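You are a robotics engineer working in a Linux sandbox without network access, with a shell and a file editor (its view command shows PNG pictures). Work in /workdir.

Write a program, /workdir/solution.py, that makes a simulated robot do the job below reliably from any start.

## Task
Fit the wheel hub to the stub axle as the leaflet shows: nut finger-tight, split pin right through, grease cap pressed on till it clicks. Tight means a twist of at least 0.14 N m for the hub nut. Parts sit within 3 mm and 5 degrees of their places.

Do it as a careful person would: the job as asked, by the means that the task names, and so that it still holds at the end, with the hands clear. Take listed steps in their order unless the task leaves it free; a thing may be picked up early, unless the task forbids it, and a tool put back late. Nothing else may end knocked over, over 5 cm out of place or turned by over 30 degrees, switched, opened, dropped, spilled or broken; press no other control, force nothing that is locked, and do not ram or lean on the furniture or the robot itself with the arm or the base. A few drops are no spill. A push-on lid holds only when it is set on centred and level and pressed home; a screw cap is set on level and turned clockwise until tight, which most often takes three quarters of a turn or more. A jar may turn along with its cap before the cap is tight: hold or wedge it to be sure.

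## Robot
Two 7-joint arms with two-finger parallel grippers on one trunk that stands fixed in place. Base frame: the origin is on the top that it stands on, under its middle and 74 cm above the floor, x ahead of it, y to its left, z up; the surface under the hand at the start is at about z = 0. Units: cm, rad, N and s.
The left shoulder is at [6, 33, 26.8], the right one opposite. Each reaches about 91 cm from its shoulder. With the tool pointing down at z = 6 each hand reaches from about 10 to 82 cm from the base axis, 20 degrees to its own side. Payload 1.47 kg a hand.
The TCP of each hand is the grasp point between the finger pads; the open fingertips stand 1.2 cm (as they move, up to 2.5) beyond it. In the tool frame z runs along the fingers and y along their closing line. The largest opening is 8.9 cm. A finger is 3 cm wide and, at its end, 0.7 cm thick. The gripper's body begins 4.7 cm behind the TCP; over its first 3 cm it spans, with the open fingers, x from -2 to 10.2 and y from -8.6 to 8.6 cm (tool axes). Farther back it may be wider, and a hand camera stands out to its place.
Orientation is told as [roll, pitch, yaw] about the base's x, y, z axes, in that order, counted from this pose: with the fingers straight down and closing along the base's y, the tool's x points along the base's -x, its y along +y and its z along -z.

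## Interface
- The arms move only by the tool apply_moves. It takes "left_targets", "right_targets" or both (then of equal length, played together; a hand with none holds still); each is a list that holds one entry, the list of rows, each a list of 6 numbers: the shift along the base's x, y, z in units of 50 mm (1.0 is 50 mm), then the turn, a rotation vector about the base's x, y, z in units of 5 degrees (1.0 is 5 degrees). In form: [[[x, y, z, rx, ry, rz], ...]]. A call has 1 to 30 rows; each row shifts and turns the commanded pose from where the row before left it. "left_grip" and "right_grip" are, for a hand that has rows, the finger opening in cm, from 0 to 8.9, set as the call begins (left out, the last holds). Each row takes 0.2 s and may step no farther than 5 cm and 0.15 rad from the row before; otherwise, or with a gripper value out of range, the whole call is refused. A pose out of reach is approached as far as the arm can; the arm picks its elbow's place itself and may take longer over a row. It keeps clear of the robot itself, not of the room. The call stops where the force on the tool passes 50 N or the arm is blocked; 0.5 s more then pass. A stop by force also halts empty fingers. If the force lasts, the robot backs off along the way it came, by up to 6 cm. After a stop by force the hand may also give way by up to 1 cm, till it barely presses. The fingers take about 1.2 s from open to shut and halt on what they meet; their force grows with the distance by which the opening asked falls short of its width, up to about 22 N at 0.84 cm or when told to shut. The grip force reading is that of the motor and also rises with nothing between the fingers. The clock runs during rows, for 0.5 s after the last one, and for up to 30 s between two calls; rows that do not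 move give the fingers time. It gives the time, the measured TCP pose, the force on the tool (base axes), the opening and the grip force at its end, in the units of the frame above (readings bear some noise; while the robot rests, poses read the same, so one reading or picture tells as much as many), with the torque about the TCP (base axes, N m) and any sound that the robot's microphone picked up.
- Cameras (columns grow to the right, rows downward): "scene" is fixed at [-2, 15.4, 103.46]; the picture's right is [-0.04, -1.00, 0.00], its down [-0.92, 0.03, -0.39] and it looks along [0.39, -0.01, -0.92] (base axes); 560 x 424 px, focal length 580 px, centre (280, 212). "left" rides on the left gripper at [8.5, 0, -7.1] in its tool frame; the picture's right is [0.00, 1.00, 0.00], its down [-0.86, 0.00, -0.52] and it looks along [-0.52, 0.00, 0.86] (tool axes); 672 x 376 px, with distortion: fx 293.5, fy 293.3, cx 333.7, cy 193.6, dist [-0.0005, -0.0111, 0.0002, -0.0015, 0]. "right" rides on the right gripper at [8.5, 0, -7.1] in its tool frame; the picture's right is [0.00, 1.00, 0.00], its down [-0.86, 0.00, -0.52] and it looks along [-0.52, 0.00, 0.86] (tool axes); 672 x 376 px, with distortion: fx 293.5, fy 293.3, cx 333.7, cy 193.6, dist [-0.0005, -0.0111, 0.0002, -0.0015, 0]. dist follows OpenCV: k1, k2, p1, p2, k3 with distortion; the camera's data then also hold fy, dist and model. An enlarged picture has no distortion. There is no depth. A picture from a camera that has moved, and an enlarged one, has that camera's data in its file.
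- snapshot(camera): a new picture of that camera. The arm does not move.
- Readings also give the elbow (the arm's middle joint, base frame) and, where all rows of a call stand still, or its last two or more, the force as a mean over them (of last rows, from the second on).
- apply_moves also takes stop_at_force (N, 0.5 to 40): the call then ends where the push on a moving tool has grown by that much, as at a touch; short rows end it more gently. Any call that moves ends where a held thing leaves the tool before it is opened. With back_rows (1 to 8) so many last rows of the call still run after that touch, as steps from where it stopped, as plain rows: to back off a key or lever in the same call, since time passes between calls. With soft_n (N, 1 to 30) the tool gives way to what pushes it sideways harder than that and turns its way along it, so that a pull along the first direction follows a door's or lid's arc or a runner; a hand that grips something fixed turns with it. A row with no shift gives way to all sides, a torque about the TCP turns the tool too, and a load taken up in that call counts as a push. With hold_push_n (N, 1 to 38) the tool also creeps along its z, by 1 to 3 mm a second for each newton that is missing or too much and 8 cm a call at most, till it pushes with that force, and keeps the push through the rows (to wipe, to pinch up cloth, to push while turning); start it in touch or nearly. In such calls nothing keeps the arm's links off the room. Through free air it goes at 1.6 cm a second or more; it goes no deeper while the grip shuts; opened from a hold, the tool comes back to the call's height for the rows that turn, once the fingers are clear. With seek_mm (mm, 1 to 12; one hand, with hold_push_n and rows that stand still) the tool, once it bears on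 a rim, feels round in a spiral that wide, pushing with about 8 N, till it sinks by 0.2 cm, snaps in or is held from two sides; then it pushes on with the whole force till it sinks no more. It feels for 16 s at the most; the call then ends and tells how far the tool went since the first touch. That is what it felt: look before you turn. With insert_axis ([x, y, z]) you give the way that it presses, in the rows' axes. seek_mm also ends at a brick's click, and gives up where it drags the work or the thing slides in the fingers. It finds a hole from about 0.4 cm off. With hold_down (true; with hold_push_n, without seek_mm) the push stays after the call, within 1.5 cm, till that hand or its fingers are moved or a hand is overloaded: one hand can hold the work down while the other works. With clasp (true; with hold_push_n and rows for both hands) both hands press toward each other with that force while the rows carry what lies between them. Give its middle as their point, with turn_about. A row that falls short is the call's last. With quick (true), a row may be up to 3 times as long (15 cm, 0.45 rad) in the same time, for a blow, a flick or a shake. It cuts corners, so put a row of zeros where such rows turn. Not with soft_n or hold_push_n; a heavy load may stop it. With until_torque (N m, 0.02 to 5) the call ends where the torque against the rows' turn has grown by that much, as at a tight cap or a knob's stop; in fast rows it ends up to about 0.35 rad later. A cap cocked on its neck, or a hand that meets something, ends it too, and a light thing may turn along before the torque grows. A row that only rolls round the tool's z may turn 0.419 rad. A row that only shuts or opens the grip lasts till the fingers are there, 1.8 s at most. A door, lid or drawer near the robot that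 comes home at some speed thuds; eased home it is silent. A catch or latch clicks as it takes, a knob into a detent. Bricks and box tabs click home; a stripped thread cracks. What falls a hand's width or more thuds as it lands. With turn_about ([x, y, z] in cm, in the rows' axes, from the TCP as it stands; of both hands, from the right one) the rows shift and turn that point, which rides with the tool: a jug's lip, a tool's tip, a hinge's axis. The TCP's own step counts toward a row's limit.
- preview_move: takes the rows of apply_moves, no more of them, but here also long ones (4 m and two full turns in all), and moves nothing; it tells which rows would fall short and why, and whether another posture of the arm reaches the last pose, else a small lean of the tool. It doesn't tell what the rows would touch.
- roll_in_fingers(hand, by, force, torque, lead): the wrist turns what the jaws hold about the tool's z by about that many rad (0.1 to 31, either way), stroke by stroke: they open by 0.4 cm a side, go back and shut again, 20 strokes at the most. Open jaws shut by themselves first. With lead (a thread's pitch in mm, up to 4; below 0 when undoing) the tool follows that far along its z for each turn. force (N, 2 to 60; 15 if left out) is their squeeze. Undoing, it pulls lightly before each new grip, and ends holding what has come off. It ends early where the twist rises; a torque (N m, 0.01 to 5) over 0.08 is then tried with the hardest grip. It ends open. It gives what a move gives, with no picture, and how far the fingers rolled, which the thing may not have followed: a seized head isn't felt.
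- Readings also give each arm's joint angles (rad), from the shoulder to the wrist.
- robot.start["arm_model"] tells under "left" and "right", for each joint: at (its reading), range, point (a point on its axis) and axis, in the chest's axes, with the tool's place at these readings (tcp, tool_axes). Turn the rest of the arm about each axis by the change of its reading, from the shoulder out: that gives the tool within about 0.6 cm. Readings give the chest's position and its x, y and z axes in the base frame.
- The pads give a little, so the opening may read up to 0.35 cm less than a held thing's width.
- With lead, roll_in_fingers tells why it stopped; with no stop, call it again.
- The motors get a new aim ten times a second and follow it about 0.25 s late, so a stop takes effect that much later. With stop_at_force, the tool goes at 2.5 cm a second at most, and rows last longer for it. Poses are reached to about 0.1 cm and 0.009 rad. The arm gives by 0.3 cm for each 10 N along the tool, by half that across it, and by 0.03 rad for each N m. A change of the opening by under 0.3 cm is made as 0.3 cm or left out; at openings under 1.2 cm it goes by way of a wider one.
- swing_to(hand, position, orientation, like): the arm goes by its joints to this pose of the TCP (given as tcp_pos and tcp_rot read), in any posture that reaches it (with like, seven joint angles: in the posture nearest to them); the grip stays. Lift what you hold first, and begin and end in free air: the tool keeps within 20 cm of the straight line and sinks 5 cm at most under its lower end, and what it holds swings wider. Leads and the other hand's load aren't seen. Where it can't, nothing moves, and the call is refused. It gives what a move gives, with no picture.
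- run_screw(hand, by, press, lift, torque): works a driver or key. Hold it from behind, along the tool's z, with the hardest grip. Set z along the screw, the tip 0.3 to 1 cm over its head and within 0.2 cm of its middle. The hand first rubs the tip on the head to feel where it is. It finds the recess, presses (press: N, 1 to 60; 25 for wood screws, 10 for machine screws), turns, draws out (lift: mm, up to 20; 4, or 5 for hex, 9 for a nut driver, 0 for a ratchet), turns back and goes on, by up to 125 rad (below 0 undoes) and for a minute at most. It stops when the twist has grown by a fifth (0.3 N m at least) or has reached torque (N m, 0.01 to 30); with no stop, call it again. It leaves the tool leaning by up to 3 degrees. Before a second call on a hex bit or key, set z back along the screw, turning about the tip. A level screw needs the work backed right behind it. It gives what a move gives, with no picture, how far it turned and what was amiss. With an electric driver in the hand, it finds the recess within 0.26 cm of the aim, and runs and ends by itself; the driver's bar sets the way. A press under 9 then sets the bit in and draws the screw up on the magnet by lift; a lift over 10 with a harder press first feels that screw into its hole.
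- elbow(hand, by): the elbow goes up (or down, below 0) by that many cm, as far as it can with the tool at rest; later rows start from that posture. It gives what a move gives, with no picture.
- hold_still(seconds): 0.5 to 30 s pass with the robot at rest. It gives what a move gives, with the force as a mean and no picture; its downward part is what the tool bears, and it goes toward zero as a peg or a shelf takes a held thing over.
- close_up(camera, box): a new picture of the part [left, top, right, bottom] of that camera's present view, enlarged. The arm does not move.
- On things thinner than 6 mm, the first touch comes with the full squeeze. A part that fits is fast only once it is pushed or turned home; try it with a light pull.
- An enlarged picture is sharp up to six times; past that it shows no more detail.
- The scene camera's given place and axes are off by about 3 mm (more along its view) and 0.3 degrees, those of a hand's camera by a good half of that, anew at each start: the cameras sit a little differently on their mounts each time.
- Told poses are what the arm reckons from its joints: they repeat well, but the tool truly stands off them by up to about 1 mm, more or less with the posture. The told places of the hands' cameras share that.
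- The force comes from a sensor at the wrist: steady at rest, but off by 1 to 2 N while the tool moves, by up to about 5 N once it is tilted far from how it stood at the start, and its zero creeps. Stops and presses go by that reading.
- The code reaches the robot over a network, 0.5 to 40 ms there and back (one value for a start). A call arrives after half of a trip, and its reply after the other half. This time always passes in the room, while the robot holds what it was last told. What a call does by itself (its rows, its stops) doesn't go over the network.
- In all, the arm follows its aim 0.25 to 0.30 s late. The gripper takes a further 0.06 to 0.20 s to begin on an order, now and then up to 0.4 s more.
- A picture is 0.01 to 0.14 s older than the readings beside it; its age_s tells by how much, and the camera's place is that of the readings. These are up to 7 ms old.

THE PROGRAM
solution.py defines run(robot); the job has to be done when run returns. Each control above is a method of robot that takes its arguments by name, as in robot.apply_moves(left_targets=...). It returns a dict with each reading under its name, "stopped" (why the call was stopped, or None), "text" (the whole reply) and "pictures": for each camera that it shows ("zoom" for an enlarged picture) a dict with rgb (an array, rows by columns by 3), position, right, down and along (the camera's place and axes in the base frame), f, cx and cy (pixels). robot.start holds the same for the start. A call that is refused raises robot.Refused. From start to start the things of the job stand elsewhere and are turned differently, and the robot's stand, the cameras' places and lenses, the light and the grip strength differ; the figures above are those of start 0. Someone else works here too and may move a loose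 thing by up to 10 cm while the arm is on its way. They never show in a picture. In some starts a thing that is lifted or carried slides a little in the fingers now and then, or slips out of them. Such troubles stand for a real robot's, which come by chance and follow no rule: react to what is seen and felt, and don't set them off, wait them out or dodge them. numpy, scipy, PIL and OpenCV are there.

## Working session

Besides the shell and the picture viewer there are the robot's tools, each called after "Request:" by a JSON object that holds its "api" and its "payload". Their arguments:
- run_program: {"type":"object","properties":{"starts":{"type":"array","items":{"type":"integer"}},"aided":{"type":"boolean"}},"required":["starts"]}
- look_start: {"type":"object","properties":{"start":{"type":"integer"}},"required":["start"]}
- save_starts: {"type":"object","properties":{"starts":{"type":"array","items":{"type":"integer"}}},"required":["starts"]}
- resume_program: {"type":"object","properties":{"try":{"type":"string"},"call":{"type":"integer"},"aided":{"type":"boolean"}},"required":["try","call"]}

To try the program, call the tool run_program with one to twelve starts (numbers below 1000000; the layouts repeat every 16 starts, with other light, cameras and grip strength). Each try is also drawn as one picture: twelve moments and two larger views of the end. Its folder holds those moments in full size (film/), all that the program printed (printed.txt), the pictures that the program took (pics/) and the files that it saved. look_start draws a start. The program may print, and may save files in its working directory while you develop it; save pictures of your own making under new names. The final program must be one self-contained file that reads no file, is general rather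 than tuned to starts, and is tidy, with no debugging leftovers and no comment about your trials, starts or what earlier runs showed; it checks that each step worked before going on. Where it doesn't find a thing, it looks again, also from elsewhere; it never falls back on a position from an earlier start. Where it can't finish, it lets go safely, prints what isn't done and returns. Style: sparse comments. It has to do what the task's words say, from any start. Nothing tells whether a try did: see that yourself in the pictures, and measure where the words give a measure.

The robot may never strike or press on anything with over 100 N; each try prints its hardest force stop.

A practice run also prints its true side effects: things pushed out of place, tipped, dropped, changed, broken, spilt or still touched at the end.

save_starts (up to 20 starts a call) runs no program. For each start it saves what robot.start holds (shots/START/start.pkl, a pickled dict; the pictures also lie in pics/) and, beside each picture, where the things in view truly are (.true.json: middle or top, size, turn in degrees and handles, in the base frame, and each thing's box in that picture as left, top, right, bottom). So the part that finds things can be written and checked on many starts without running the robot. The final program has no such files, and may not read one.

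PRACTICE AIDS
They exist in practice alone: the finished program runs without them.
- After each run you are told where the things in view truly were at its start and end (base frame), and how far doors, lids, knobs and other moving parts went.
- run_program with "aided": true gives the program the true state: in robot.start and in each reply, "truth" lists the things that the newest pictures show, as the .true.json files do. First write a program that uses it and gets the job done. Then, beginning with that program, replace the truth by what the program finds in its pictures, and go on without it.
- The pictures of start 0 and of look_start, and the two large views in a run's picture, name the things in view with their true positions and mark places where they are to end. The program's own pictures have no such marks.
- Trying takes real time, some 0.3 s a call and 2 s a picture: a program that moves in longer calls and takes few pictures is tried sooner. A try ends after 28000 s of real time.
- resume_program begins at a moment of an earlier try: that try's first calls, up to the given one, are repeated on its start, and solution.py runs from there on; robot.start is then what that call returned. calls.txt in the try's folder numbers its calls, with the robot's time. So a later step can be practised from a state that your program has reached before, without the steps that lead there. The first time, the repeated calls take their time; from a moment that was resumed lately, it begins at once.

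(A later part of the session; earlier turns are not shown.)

```bash
cd /workdir && cat runs/051_start84/log.txt | sed 's/  */ /g' | cut -c1-170
```

```text
 154.2 EXP start p[ 37.32 -15.19 16.64] F[-0.3 0.1 -0.1] Mz0.01 o4.07 g1.8 [36.8, -15.5, 14.2] [13.8, 14.6] 0 -123.0
 155.4 EXP grip 5.0 p[ 37.32 -15.19 16.64] F[-0.3 0.1 0.1] Mz0.01 o4.96 g0.1 [36.7, -15.7, 5.0] [4.1, 6.0] 9 -116.0
 158.0 EXP down p[ 37.37 -15.23 13.62] F[-0.1 0. -0.1] Mz0.01 o4.96 g0.1 [36.7, -15.7, 5.0] [4.1, 5.9] 9 -116.0
 160.6 EXP up p[ 37.36 -15.25 16.65] F[-0.1 0.2 -0.2] Mz0.01 o4.96 g0.0 [36.7, -15.7, 5.0] [4.1, 5.9] 9 -116.0
 161.3 EXP grip 5.0 p[ 37.36 -15.25 16.62] F[-0.1 0. -0.2] Mz0.01 o4.96 g0.1 [36.7, -15.7, 5.0] [4.1, 5.9] 9 -116.0
 163.9 EXP down p[ 37.38 -15.19 13.65] F[-0.3 0. 0.2] Mz0.01 o4.96 g0.0 [36.7, -15.7, 5.0] [4.1, 5.9] 9 -116.0
 166.5 EXP up p[ 37.34 -15.28 16.64] F[-0.4 0.2 0.3] Mz0.01 o4.96 g0.0 [36.7, -15.7, 5.0] [4.1, 5.9] 9 -116.0
 167.8 EXP grip 4.7 p[ 37.34 -15.28 16.63] F[-0.4 0.2 0.2] Mz0.01 o4.66 g0.0 [36.7, -15.7, 5.0] [4.1, 5.9] 9 -116.0
 170.3 EXP down p[ 37.38 -15.24 13.61] F[-0.1 0.1 0.3] Mz0.01 o4.66 g0.1 [36.7, -15.7, 5.0] [4.1, 5.9] 9 -116.0
 172.9 EXP up p[ 37.32 -15.25 16.6 ] F[-0.4 0.1 0.1] Mz0.01 o4.66 g0.0 [36.7, -15.7, 5.0] [4.1, 5.9] 9 -116.0
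 174.2 EXP grip 4.4 p[ 37.32 -15.25 16.59] F[-0.5 0.1 0.1] Mz0.01 o4.37 g0.0 [36.7, -15.7, 5.0] [4.1, 5.9] 9 -116.0
 176.8 EXP down p[ 37.38 -15.25 13.59] F[ 0. -0.2 0.1] Mz-0.01 o4.37 g0.0 [36.7, -15.7, 5.0] [4.1, 5.9] 9 -116.0
 179.4 EXP up p[ 37.3 -15.25 16.66] F[ 0. 0. -0.1] Mz0.0 o4.37 g0.0 [36.7, -15.7, 5.0] [4.1, 5.9] 9 -116.0
```

```bash
cd /workdir && dev/lg 049_start87 1071 1145 220 | grep -v "note ->" | head -30; dev/rl 049_start87 1145 1800 200 | grep -v "^ *[0-9.]* #" | head -20
```

```text
1071.8 HACK DROP split pin way 2/6
1071.8 TROUBLE in insert_pin : hack split pin p[41.32 -20.25 19.04] F[0.1 0.1 0.] Mz0.01 o2.0 g0.1
1073.6 put_back #613
1079.6 axle_in -> [36.7 -15.67 -0.09] from [36.68 -15.68 -0.09]
1079.6 pin_in_hole 1.31 #618A0.02[38.34 -16.89 11.96]t0 B0.07[38.44 -17.8 11.96]t15TRUE [44.6,-23.5,0.2] z[0.0,0.3] yaw -70.0 tilt 0
1100.8 fit_stray -> <split pin [45.11 -25.07 -0.07] 111.9 q0.69 t12> #633 n3 at [44.74 -23.34 1.] span 2.5
1100.8 track_down -> <split pin [45.11 -25.07 -0.07] 111.9 q0.69 t12> #633 TRUE [44.6,-23.5,0.2] z[0.0,0.3] yaw -70.0 tilt 0
1100.8 plan_grasp -> <right turn 0 lean 0 shift 1.25> 
1100.8 plan_grasp -> <right turn 0 lean 0 shift 1.25> 
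1109.8 approach -> <split pin [45.12 -25.1 -0.] 111.9 q0.78> <right turn 0 lean 0 shift 1.25> #636 TRUE [44.6,-23.5,0.2] z[0.0,0.3] yaw -70.0 tilt 0
1113.8 #639 [45.54,-26.23,2.47] F [0.4,0.1,0.3] ['st 10: touch']
1120.0 pick -> <hold [-1.21 -0. 2.53] pitch -0.0 yaw 0.1> p[45.55 -26.28 9.45] F[0.4 0.4 -0.9] Mz0.0 o0.97 g28.2
1123.5 measure_hold -> <hold [-2.81 -0.05 3.81] pitch -18.4 yaw -1.4> #646 A0.53[40.53 -19.43 13.32]t0 B0.68[39.51 -18.38 12.03]t19 o0.97 g27.6 was [-1.21 -0. 2.53] TRUE [39.5,-18.3,13.2] z[12.7,13.8] yaw -46.0 tilt 12
1125.4 measure_hold -> <hold [-2.75 -0.06 3.81] pitch -18.4 yaw -0.8> #648 A0.61[40.67 -19.64 13.33]t0 B0.71[40.45 -19.43 13.19]t10 o0.97 g27.8 was [-2.81 -0.05 3.81] TRUE [40.9,-19.8,14.5] z[14.1,14.9] yaw -45.0 tilt 7
1126.3 axle_in -> [36.69 -15.66 -0.09] from [36.68 -15.68 -0.09]
1137.1 insert_pin p[40.49 -19.47 18.97] F[0.4 0.2 -0.1] Mz0.01 o1.91 g0.0
1142.2 axle_in -> [36.68 -15.64 -0.09] from [36.68 -15.68 -0.09]
1142.2 pin_in_hole -0.31 #660A0.02[38.3 -16.86 11.96]t1 B0.03[36.07 -14.66 11.97]t0TRUE [38.7,-20.9,1.0] z[0.8,1.1] yaw -152.0 tilt 0
1142.2 TROUBLE in fit_pin : the split pin is not right through its hole p[36.65 -15.68 18.89] F[0.5 0. 0.] Mz0.0 o5.92 g0.1
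1144.1 put_back #661
1144.1 axle_in -> [36.68 -15.66 -0.09] from [36.68 -15.68 -0.09]
1144.1 pin_in_hole -0.30 #662A0.02[38.31 -16.88 11.96]t1 B0.04[36.08 -14.7 11.97]t0TRUE [38.7,-20.9,1.0] z[0.8,1.1] yaw -152.0 tilt 0
1315.0 tight way gap -2.3 start 14.2 right [36.68 -15.68 33.] -> [-2.57 -9.93 32.]
1315.0 !! travel : the right arm was held up on its way p[36.68 -15.67 32.95] F[0.2 0.6 -0.1] o8.89 g0.1
1315.0 tight way gap -2.4 start 14.2 right [36.68 -15.68 33.] -> [-4.21 -9.07 32.]
1315.0 !! travel : the right arm was held up on its way p[36.68 -15.67 32.95] F[0.2 0.6 -0.1] o8.89 g0.1
1467.5 calibrate left [36.76 -15.57 -0.02] 135.3 [-0.01 0.21 0.08 -0.13 -0.19 -0.09]
1499.6 track_down -> <split pin [11.52 32.82 0.96] -109.6 q0.45 t12> #835 TRUE [38.7,-20.9,1.0] z[0.8,1.1] yaw -152.0 tilt 0
1499.6 plan_snatch 
1499.6 plan_shove 
1499.6 !! recover : there is no room to take the split pin p[24.4 26.47 18.97] F[0.4 0.4 0.4] o8.89 g0.1
1525.7 pin_in_hole -0.29 #842A0.06[38.59 -17.47 12.03]t0 B0.08[36.07 -14.67 12.03]t15TRUE [38.7,-20.9,1.0] z[0.8,1.1] yaw -152.0 tilt 0
1724.0 get_free p[21.76 23.12 30.99] F[-0.1 0.7 0.1] o8.89 g0.0[0.56 -1.05 0. 2.56 0. 1.63 -0.88]
1730.4 track_down -> <split pin [11.52 32.82 1.06] -118.9 q0.50 t11> #917 TRUE [38.7,-20.9,1.0] z[0.8,1.1] yaw -152.0 tilt 0
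1730.4 plan_snatch 
1730.4 plan_shove 
1730.4 !! recover : there is no room to take the split pin p[24.09 26.28 18.99] F[-0.3 0.4 -0.2] o8.89 g0.1
```

```bash
cd /workdir && dev/lg 049_start88 128 1000 200 | grep -vE "note ->|look_round|q0\.(0|1)" | head -40
```

```text
 128.3 HACK DROP large bearing lift
 128.3 TROUBLE in slide_on : hack large bearing p[21.73 -16.49 9.8] F[-0.3 -0.1 0.3] Mz0.02 o5.85 g0.1
 130.1 put_back #88
 156.8 fit_stray -> <large bearing [18.59 -18.39 -0.08] -5.9 q0.75 t1> #103 n3 at [18.76 -18.2 1.] span 3.2
 156.8 track_down -> <large bearing [18.59 -18.39 -0.08] -5.9 q0.75 t1> #103 TRUE [18.6,-18.4,0.8] z[0.0,1.5] yaw 180.0 tilt 0
 156.8 plan_grasp -> <right WALL turn 80 lean -0.65 shift 1> 
 156.8 plan_grasp -> <right WALL turn 80 lean -0.65 shift 1> 
 171.9 approach -> <large bearing [18.6 -18.49 0.] -0.0 q0.88> <right WALL turn 80 lean -0.65 shift 1> #107 TRUE [18.6,-18.4,0.8] z[0.0,1.5] yaw 180.0 tilt 0
 180.5 pick -> <hold [-1.62 -1.79 3.29] pitch 37.3 yaw -0.4> p[19. -13.62 9.3] F[-0.1 0. -1.4] Mz0.01 o0.75 g28.2
 182.0 #114 [35.91,-16.57,20.52] F [0.4,-0.2,0.3] ['heard: thud','st 16: the held thing left the tool']
 185.6 TROUBLE in travel : a part slipped out of the fingers p[35.91 -16.57 20.52] F[0.4 -0.2 0.3] Mz0.02 o0.0 g22.4
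 187.4 put_back #115
 191.4 axle_in -> [36.83 -15.63 -0.02] from [36.81 -15.64 -0.02]
 191.4 on_axle False #118 A0.24[36.85 -15.57 5.23]t15 B0.21[36.9 -15.61 5.38]t17 TRUE [11.3,13.3,2.2] z[-1.3,5.7] yaw -82.0 tilt 103
 897.6 #436 [36.78,-15.66,15.45] F [-0.6,0.7,-0.1] ['st 11: touch']
 901.7 calibrate left [36.8 -15.65 0.] 134.7 [0.02 0.05 0.03 -0.05 -0.34 -0.12]
 935.5 TROUBLE in track_down : the large bearing was not found p[15.6 -5.59 32.96] F[-0.3 0.4 -0.7] Mz-0.01 o8.84 g0.0
 937.4 put_back #459
 944.2 axle_in -> [36.77 -15.67 0.] from [36.8 -15.65 0.]
 944.2 on_axle False #463 A0.22[36.91 -15.74 5.36]t16 B0.26[36.86 -15.8 5.23]t15 TRUE [12.2,22.6,2.2] z[-1.2,5.6] yaw 62.0 tilt 103
```

```bash
cd /workdir && dev/lg 049_start88 1585 1616 200 | grep -E "approach|#"; dev/rl 049_start88 1600 2210 175 | grep -v "^ *[0-9.]* #" | head -40
```

```text
1590.9 measure_hold -> <hold [-0.06 0.02 3.] pitch 0.1 yaw -0.3> #758 A0.64[36.76 -15.59 13.68]t1 B0.56[36.69 -15.51 13.55]t1 o4.05 g28.0 was [-0.06 0. 3.] TRUE [36.6,-15.5,14.2] z[13.3,15.1] yaw -1.0
1599.2 on_axle -> <small bearing [36.83 -15.64 8.87] 0.0 q0.66> True #765 A0.65[36.74 -15.58 8.93]t4 B0.70[36.79 -15.63 8.92]t2 TRUE [36.8,-15.5,9.5] z[8.8,10.2] yaw -1.0 tilt 0
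1599.2 fit ======== small bearing #765
1599.2 state thrust washer #765
1603.2 approach -> <thrust washer [43.43 -23.48 1.45] -0.0 q0.89> <left turn 125 lean 0 shift 0> #769 TRUE [43.4,-23.3,1.5] z[1.3,1.8] yaw -36.0 tilt 0
1614.8 !! pick : the fingers missed the thrust washer p[43.44 -23.54 11.] F[-0.1 -0.2 -0.5] o4.83 g0.1
1658.6 track_down -> <thrust washer [41.34 -24.39 0.83] -31.7 q0.65 t30> #803 TRUE [41.3,-24.4,1.1] z[-0.1,2.3] yaw -32.0 tilt 29
1658.6 plan_snatch -> <left [40.65 -25.27 3.09] [50.23 0.] w3.6 [0. 0.]> 
1681.2 !! seize : NOTROUND p[40.68 -25.24 10.13] F[-0.4 -0.3 -0.7] o4.9 g0.0
1715.9 track_down -> <thrust washer [41.35 -24.42 0.77] -17.2 q0.72 t29> #829 TRUE [41.3,-24.4,1.1] z[-0.1,2.3] yaw -32.0 tilt 29
1715.9 plan_snatch -> <left [40.66 -25.29 3.04] [-130.18 0.] w3.6 [0. 0.]> 
1715.9 plan_shove -> <left [41.3 -21.62 3.9] [-0. 0.] w0.0 [-0. -5.5]> 
1743.3 shove -> [41.3 -30.03 0.99] #836p[41.3 -21.63 13.46] F[0. -0.1 -0.9] o0.0 g18.5
1775.9 track_down -> <thrust washer [41.36 -24.41 0.84] -31.3 q0.71 t29> #853 TRUE [41.3,-24.4,1.1] z[-0.1,2.3] yaw -32.0 tilt 29
1775.9 plan_snatch -> <left [40.66 -25.28 3.1] [-130.19 0.] w3.6 [0. 0.]> 
1775.9 plan_shove -> <left [41.31 -21.6 3.9] [-180. 0.] w0.0 [-0. -5.5]> 
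1797.8 shove -> [41.31 -30.02 1.05] #859p[41.37 -21.6 13.35] F[-0.4 -0.1 -1.] o0.0 g19.6
1823.6 track_down -> <thrust washer [41.36 -24.42 0.85] -35.3 q0.69 t29> #874 TRUE [41.3,-24.4,1.1] z[-0.1,2.3] yaw -32.0 tilt 29
1823.6 plan_snatch -> <left [40.65 -25.29 3.12] [-130.72 0.] w3.6 [0. 0.]> 
1823.6 plan_shove -> <left [41.3 -20.8 3.9] [-90. 0.] w0.0 [-0. -5.5]> 
1840.4 shove -> [41.3 -30.03 1.07] #880p[41.26 -20.76 17.52] F[-0.2 -0.2 -1.1] o0.0 g20.9
1866.2 track_down -> <thrust washer [41.37 -24.42 0.82] -33.1 q0.73 t29> #897 TRUE [41.3,-24.4,1.1] z[-0.1,2.3] yaw -32.0 tilt 29
1866.2 plan_snatch -> <left [40.66 -25.29 3.08] [-130.91 0.] w3.6 [0. 0.]> 
1866.2 plan_shove -> <left [41.31 -20.82 3.9] [90. 0.] w0.0 [-0. -5.5]> 
1887.2 shove -> [41.31 -30.03 1.03] #904p[41.32 -20.79 17.57] F[-0.2 -0.3 -1.2] o0.0 g22.7
1918.0 track_down -> <thrust washer [41.35 -24.42 0.81] -52.5 q0.76 t29> #920 TRUE [41.3,-24.4,1.1] z[-0.1,2.3] yaw -32.0 tilt 29
1918.0 plan_snatch -> <left [40.65 -25.29 3.07] [-130.59 0.] w3.6 [0. 0.]> 
1918.0 plan_shove -> <left [41.9 -20.8 2.53] [90. 0.] w0.0 [-0. -5.5]> 
1941.8 shove -> [41.3 -30.03 1.03] #927p[41.9 -20.75 13.97] F[0. 0. -1.2] o0.0 g17.9
1972.7 track_down -> <thrust washer [41.36 -24.41 0.8] -31.0 q0.70 t29> #943 TRUE [41.3,-24.4,1.1] z[-0.1,2.3] yaw -32.0 tilt 29
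1972.7 plan_snatch -> <left [40.66 -25.29 3.06] [-130.1 0.] w3.6 [0. 0.]> 
1972.7 plan_shove -> <left [41.9 -20.9 2.53] [-0. 0.] w0.0 [-0. -5.5]> 
1999.9 shove -> [41.3 -30.02 1.02] #951p[41.92 -20.9 13.8] F[-0.2 -0.2 -1.1] o0.0 g22.9
2033.3 track_down -> <thrust washer [41.35 -24.41 0.8] -6.0 q0.74 t29> #967 TRUE [41.3,-24.4,1.1] z[-0.1,2.3] yaw -32.0 tilt 29
2033.3 plan_snatch -> <left [40.65 -25.28 3.07] [-130.4 0.] w3.6 [0. 0.]> 
2033.3 plan_shove -> <left [41.9 -20.9 2.53] [-180. 0.] w0.0 [-0. -5.5]> 
2051.7 shove -> [41.3 -30.02 1.02] #972p[41.89 -20.9 13.72] F[0. -0.1 -1.1] o0.0 g22.7
2051.7 !! recover : the thrust washer could not be stood upright p[41.89 -20.9 13.72] F[0. -0.1 -1.1] o0.0 g22.7
2095.6 track_down -> <thrust washer [41.36 -24.42 0.81] -51.5 q0.74 t29> #999 TRUE [41.3,-24.4,1.1] z[-0.1,2.3] yaw -32.0 tilt 29
2095.6 plan_snatch -> <left [40.65 -25.29 3.08] [-130.7 0.] w3.6 [0. 0.]> 
2114.4 !! seize : NOTROUND p[40.73 -25.39 10.11] F[0.3 0.1 -0.6] o4.9 g0.0
2143.9 track_down -> <thrust washer [41.36 -24.41 0.79] -31.7 q0.74 t29> #1024 TRUE [41.3,-24.4,1.1] z[-0.1,2.3] yaw -32.0 tilt 29
2143.9 plan_snatch -> <left [40.66 -25.28 3.06] [49.72 0.] w3.6 [0. 0.]> 
2143.9 plan_shove -> <left [41.31 -21.62 3.9] [-0. 0.] w0.0 [-0. -5.5]> 
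2172.0 shove -> [41.31 -30.02 1.01] #1032p[41.24 -21.56 13.43] F[0.5 0.1 -1.2] o0.0 g22.8
```

```bash
cd /workdir && dev/rl 049_start89 872 2210 175 | grep -v "^ *[0-9.]* #" | head -34; echo; dev/lg 049_start90 830 852 200;  dev/rl 049_start90 850 1900 175 | grep -vE "^ *[0-9.]* #|held up|tight way" | head -20
```

```text
 872.1 HACK DROP grease cap lift
 872.1 !! slide_on : hack grease cap p[37.22 -35.92 11.37] F[1.3 0.5 -0.8] o5.85 g0.0
1471.1 calibrate left [34.99 -27.02 0.05] 90.2 [-0. -0.04 0. 0.17 -0.13 -0.07]
1512.8 track_down -> <grease cap [38.43 -36.07 2.66] -177.3 q0.31 t79> #835 TRUE [38.3,-34.2,3.1] z[-0.7,6.9] yaw -148.0 tilt 80
1512.8 plan_snatch -> <left [38.3 -36.13 4.46] [78.74 -17.19] w5.6 [0. 0.]> 
1522.2 !! seize : NOTROUND p[38.65 -34.05 11.04] F[-0.1 -0.6 1.] o6.88 g0.1
2021.7 track_down -> <grease cap [38.39 -36.05 2.59] -175.3 q0.34 t79> #1036 TRUE [38.3,-34.2,3.1] z[-0.7,6.9] yaw -148.0 tilt 80
2021.7 plan_snatch -> <right [38.39 -36.05 4.1] [-86.5 -17.19] w5.6 [0. 0.]> 
2021.7 plan_shove -> <right [42.4 -31.6 3.67] [-240. 28.65] w0.0 [-4.76 -2.75]> 
2058.9 shove -> [33.51 -36.9 2.98] #1044p[43.25 -35.01 9.83] F[0.2 0.9 -0.5] o0.0 g17.6

 833.7 lower foot [-0. 0.01 9.99] p[29.67 -15.55 12.9] F[0.5 -0.9 -0.4] Mz0.0 o4.08 g26.7
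 836.4 axle_in -> [29.65 -15.56 -0.05] from [29.67 -15.57 -0.05]
 836.4 on_axle -> <small bearing [29.67 -15.61 8.78] 0.0 q0.80> True #439 A0.83[29.65 -15.57 8.83]t2 B0.80[29.59 -15.53 8.8]t4 TRUE [29.7,-15.6,9.5] z[8.8,10.2] yaw 174.0 tilt 0
 836.4 fit ======== small bearing #439
 836.4 state thrust washer #439
 836.4 plan_grasp -> <right turn 130 lean 0 shift 0> 
 850.6 TROUBLE in approach : the thrust washer cannot be taken where it was seen p[53.18 -28.59 10.81] F[0.4 -1.6 1.9] Mz-0.01 o4.73 g0.1
1156.7 get_free p[20.42 25.01 27.84] F[0.2 -0.6 0.3] o8.87 g0.1[0.53 -1.17 -0.01 2.69 -0.01 1.62 -1.07]
1219.1 track_down -> <thrust washer [11.51 29.98 2.14] -118.7 q0.28 t93> #628 TRUE [53.2,-28.7,1.5] z[1.3,1.8] yaw -75.0 tilt 0
1219.1 plan_snatch -> <left [13.12 29.03 3.46] [-210.44 34.38] w3.6 [0. 0.]> 
1240.3 !! seize : NOTROUND p[16.51 27.08 9.33] F[0.7 -0.1 0.] o4.88 g0.0
1382.5 get_free p[21.76 25.89 30.93] F[0.6 -1.3 0.9] o8.87 g0.0[0.41 -1.1 0.01 2.58 0.01 1.66 0.32]
1510.8 !! track_down : the thrust washer was not found p[58.64 -33.78 19.] F[0.8 -1. 0.2] o8.84 g0.0
1797.8 get_free p[21.22 27.05 27.91] F[0.5 -1.1 0.4] o8.87 g0.0[0.37 -1.18 0. 2.69 0. 1.63 -0.74]
1863.8 track_down -> <thrust washer [11.91 30.97 1.3] -100.3 q0.30 t81> #924 TRUE [53.2,-28.7,1.5] z[1.3,1.8] yaw -75.0 tilt 0
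1863.8 plan_snatch 
1863.8 plan_shove 
1863.8 !! recover : there is no room to take the thrust washer p[29.64 -15.58 33.03] F[0.2 -0.9 0.2] o8.87 g0.1
```

```bash
cd /workdir && dev/lg 049_start90 836 960 200 | head; grep "note.*washer" runs/049_start90/log.txt | head -3; cat tmp/sh.py; python3 tmp/sh.py 049_start90:443,444,450,455,460,465
```

```text
 836.4 axle_in -> [29.65 -15.56 -0.05] from [29.67 -15.57 -0.05]
 836.4 on_axle -> <small bearing [29.67 -15.61 8.78] 0.0 q0.80> True #439 A0.83[29.65 -15.57 8.83]t2 B0.80[29.59 -15.53 8.8]t4 TRUE [29.7,-15.6,9.5] z[8.8,10.2] yaw 174.0 tilt 0
 836.4 fit ======== small bearing #439
 836.4 state thrust washer #439
 836.4 plan_grasp -> <right turn 130 lean 0 shift 0> 
 850.6 TROUBLE in approach : the thrust washer cannot be taken where it was seen p[53.18 -28.59 10.81] F[0.4 -1.6 1.9] Mz-0.01 o4.73 g0.1
 852.5 put_back #447
 884.5 fit_stray -> <thrust washer [30.23 -18.2 7.81] -163.6 q0.12 t91> #465 n3 at [32.85 -18.75 6.] span 4.5
 914.2 fit_stray -> <thrust washer [33.19 -10.26 9.32] 98.4 q0.14 t52> #474 n3 at [32.85 -12.38 6.] span 4.5
 945.1 fit_stray -> <thrust washer [26.22 -20.88 1.61] 143.3 q0.28 t76> #486 n3 at [26.49 -18.75 6.] span 4.5
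  59.5 note -> None #42<thrust washer [ 53.09 -28.63   1.3 ] -0.0 q0.63>
# sh.py run n1 n2 ... : zoom pictures at or just before those calls
exec(open('/workdir/tmp/base.py').read())
ims=[]
for a in sys.argv[1:]:
    run,ns=a.split(':'); V=run_views(run)
    for n in ns.split(','):
        m=max(k for k in V if k<=int(n)); im=np.array(Image.open(V[m][0]).convert('RGB'))[:,110:560].copy()
        cv2.putText(im,f'{run[-2:]}:{m}',(5,22),0,0.8,(255,255,0),2); ims.append(im)
save('m',ims,4,0.75)
```

View /workdir/tmp/m.png

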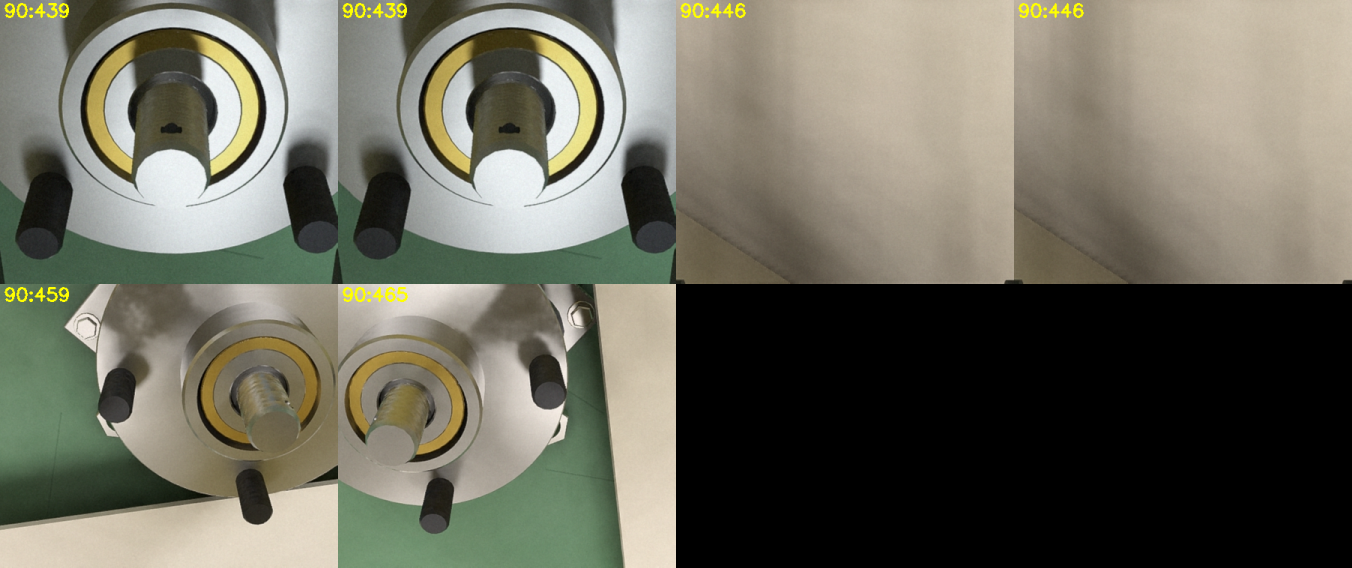

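View /workdir/runs/049_start90/film.png

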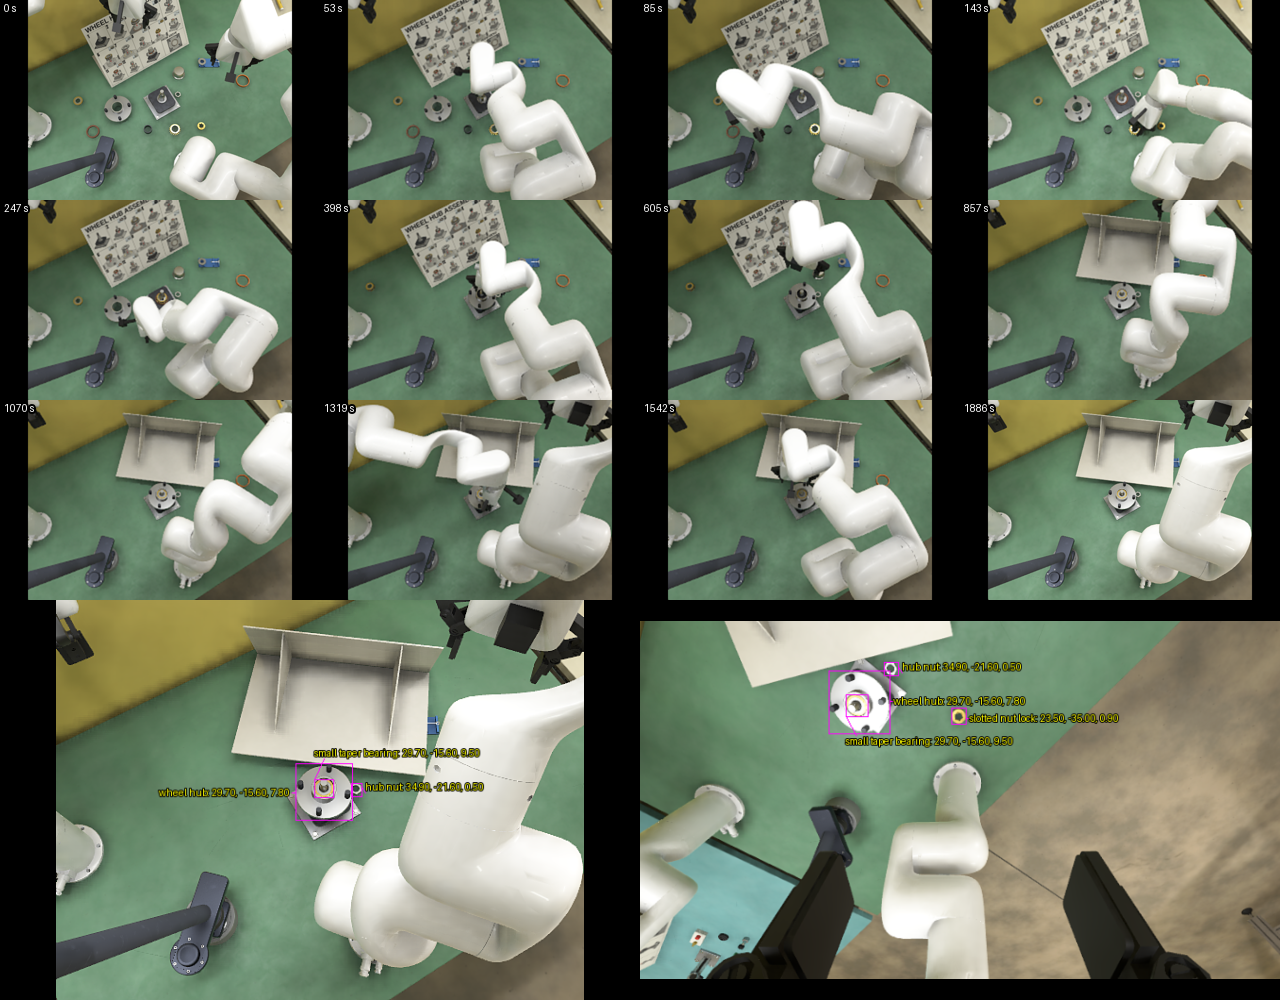

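```bash
cd /workdir && dev/lg 049_start90 320 830 210 | grep -vE "note ->|look_round|q0\.(0|1)|held up" | head -40
```

```text
 320.0 HACK DROP small bearing way 6/14
 320.0 TROUBLE in slide_on : hack small bearing p[30.9 -5.36 19.74] F[0.2 0.3 -0.2] Mz0.01 o5.03 g0.0
 321.7 put_back #209
 325.0 axle_in -> [29.64 -15.54 -0.06] from [29.63 -15.54 -0.06]
 325.0 on_axle False #213 A0.33[29.73 -15.49 9.51]t7 B0.31[29.6 -15.67 9.18]t9 TRUE [24.5,34.5,0.7] z[0.0,1.4] yaw 40.0 tilt 180
 402.1 fit_stray -> <small bearing [27.04 -21.98 2.48] 130.6 q0.20 t76> #256 n3 at [26.45 -18.72 6.] span 4.5
 616.5 tight way gap -1.0 start 1.2 right [26.92 32.55 19.] -> [8.41 -5.65 33.]
 616.5 tight way gap -1.4 start 1.2 right [26.92 32.55 19.] -> [39.54 -36.75 33.]
 616.5 tight way gap -1.4 start 1.2 right [26.92 32.55 19.] -> [39.54 -36.75 33.]
 616.5 tight way gap -1.4 start 1.2 right [26.92 32.55 19.] -> [39.54 -36.75 33.]
 616.5 tight way gap -1.4 start 1.2 right [26.92 32.55 19.] -> [39.54 -36.75 33.]
 616.5 tight way gap -3.4 start 1.2 right [26.92 32.55 19.] -> [52.27 -52.3 33.]
 616.5 tight way gap -1.6 start 1.2 right [26.92 32.55 19.] -> [52.27 -52.3 33.]
 616.5 tight way gap -2.1 start 1.2 right [26.92 32.55 19.] -> [52.27 -52.3 33.]
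 616.5 tight way gap -2.1 start 1.2 right [26.92 32.55 19.] -> [52.27 -52.3 33.]
 616.5 tight way gap -1.4 start 1.2 right [26.92 32.55 19.] -> [30.88 -35.44 60.]
 668.5 #363 [29.68,-15.63,15.4] F [0.6,-0.8,1.0] ['st 10: touch']
 672.5 calibrate left [29.67 -15.57 -0.05] 135.0 [0.03 0.13 0.1 -0.08 -0.21 -0.12]
 691.2 #376 [21.06,25.85,27.88] F [0.6,-1.2,0.5] ['st 18: the arm was blocked (forearm on something outside)']
 698.5 get_free p[21.04 25.85 27.87] F[0.4 -1.1 0.7] Mz0.01 o8.87 g0.0[0.44 -1.16 0. 2.68 0. 1.62 -0.62]
 707.8 fit_stray -> <small bearing [24.48 34.51 1.32] 31.4 q0.48 t180> #384 n3 at [21.06 27.28 1.] span 14.0
 707.8 track_down -> <small bearing [24.48 34.51 1.32] 31.4 q0.48 t180> #384 TRUE [24.5,34.5,0.7] z[0.0,1.4] yaw 40.0 tilt 180
 707.8 plan_snatch -> <left [24.23 34.65 2.65] [-207.85 17.19] w3.9 [0. 0.]> 
 742.7 #389 [24.26,34.79,2.6] F [0.3,-1.0,1.1] ['st 7: touch']
 767.6 #398 [25.16,14.17,2.6] F [-1.4,1.2,1.2] ['st 7: touch']
 772.9 set_down #400 at [25.05 14.2 2.57] [-117.85 -57.3]
 772.9 turn_up -> [26. 16. 2.3] #400p[22.39 8.99 6.35] F[-1. 0.8 0.4] Mz-0.16 o5.2 g0.1
 801.9 fit_stray -> <small bearing [25.23 14.23 -0.15] 100.7 q0.74 t1> #417 n3 at [25.22 14.21 1.] span 2.8
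 801.9 track_down -> <small bearing [25.23 14.23 -0.15] 100.7 q0.74 t1> #417 TRUE [25.3,14.2,0.7] z[0.0,1.4] yaw 175.0 tilt 0
 801.9 plan_grasp -> <left turn 135 lean 0 shift 0> 
 801.9 plan_grasp -> <left turn 135 lean 0 shift 0> 
 813.0 approach -> <small bearing [25.25 14.17 0.03] -0.0 q0.98> <left turn 135 lean 0 shift 0> #422 TRUE [25.3,14.2,0.7] z[0.0,1.4] yaw 175.0 tilt 0
 822.7 pick -> <hold [-0.02 -0. 2.95] pitch 0.1 yaw 0.0> p[25.23 14.18 9.94] F[0.5 -0.5 -0.2] Mz0.0 o4.08 g26.9
 828.8 measure_hold -> <hold [-0.01 0.01 2.95] pitch 0.0 yaw 0.0> #433 A0.88[29.68 -15.58 13.78]t0 B0.87[29.67 -15.57 13.75]t0 o4.08 g26.6 was [-0.02 -0. 2.95] TRUE [29.7,-15.6,14.5] z[13.8,15.2] yaw 175.0 tilt
```

```bash
cd /workdir && grep "tight way" runs/049*/log.txt | sed 's/runs.049_//; s/.log.txt//; s/  */ /g' | awk '!s[$1 $6 $10 $11 $12]++' | cut -c1-140; grep -h "blocked" runs/049*/log.txt | sed 's/  */ /g' | cut -c1-170
```

```text
start84: 972.2 tight way gap 0.2 start 9.8 right [ 36.76 -15.59 33. ] -> [32.96 29.3 19. ]
start84: 972.2 tight way gap -0.6 start 12.8 right [ 36.76 -15.59 33. ] -> [35.49 28.14 19. ]
start84: 972.2 tight way gap -0.2 start 9.8 right [ 36.76 -15.59 33. ] -> [32.54 30.29 19. ]
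start84:1153.7 tight way gap -0.7 start 1.3 right [ 71.97 -19.21 19. ] -> [ 65.58 -15.97 32. ]
start87:1315.0 tight way gap -2.3 start 14.2 right [ 36.68 -15.68 33. ] -> [-2.57 -9.93 32. ]
start90: 616.5 tight way gap -1.0 start 1.2 right [26.92 32.55 19. ] -> [ 8.41 -5.65 33. ]
start90: 616.5 tight way gap -1.4 start 1.2 right [26.92 32.55 19. ] -> [ 39.54 -36.75 33. ]
start90: 616.5 tight way gap -3.4 start 1.2 right [26.92 32.55 19. ] -> [ 52.27 -52.3 33. ]
start90: 616.5 tight way gap -1.6 start 1.2 right [26.92 32.55 19. ] -> [ 52.27 -52.3 33. ]
start90: 616.5 tight way gap -2.1 start 1.2 right [26.92 32.55 19. ] -> [ 52.27 -52.3 33. ]
start90:1219.1 tight way gap -7.6 start 3.0 left [ 29.67 -15.57 33. ] -> [-7.11 7.05 33. ]
start90:1246.5 tight way gap -1.2 start 2.1 left [15.68 27.71 27. ] -> [11.46 51.18 25. ]
start90:1402.3 tight way gap -23.6 start 3.0 left [ 29.67 -15.57 33. ] -> [-8.13 33.53 32. ]
start90:1409.0 tight way gap -7.6 start 3.0 left [ 29.67 -15.57 33. ] -> [-7.11 7.05 33. ]
start90:1863.8 tight way gap -7.6 start 3.0 left [ 29.67 -15.57 33. ] -> [-7.11 7.05 33. ]
 902.3 #524 swing_to [21.96, 23.16, 31.03] F [0.7, 0.9, -0.1] ['stopped (left hand): the arm was blocked']
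 903.2 #525 apply_moves [21.9, 23.12, 27.54] F [0.7, 0.9, -0.3] ['stopped in row 3 (left hand): the arm was blocked']
1714.2 #909 apply_moves [21.77, 23.25, 30.89] F [-0.4, 0.9, -0.4] ['stopped in row 25 (left hand): the arm was blocked (forearm on something outside)']
 691.2 #376 apply_moves [21.06, 25.85, 27.88] F [0.6, -1.2, 0.5] ['stopped in row 18 (left hand): the arm was blocked (forearm on something outside)']
1148.6 #594 apply_moves [20.46, 24.99, 27.83] F [0.6, -0.6, 0.3] ['stopped in row 22 (left hand): the arm was blocked (forearm on something outside)']
1375.5 #685 apply_moves [21.74, 25.9, 30.95] F [0.6, -1.1, 0.9] ['stopped in row 17 (left hand): the arm was blocked (forearm on something outside)']
1790.2 #889 apply_moves [21.23, 27.06, 27.94] F [0.4, -1.1, 0.2] ['stopped in row 19 (left hand): the arm was blocked (forearm on something outside)']
```

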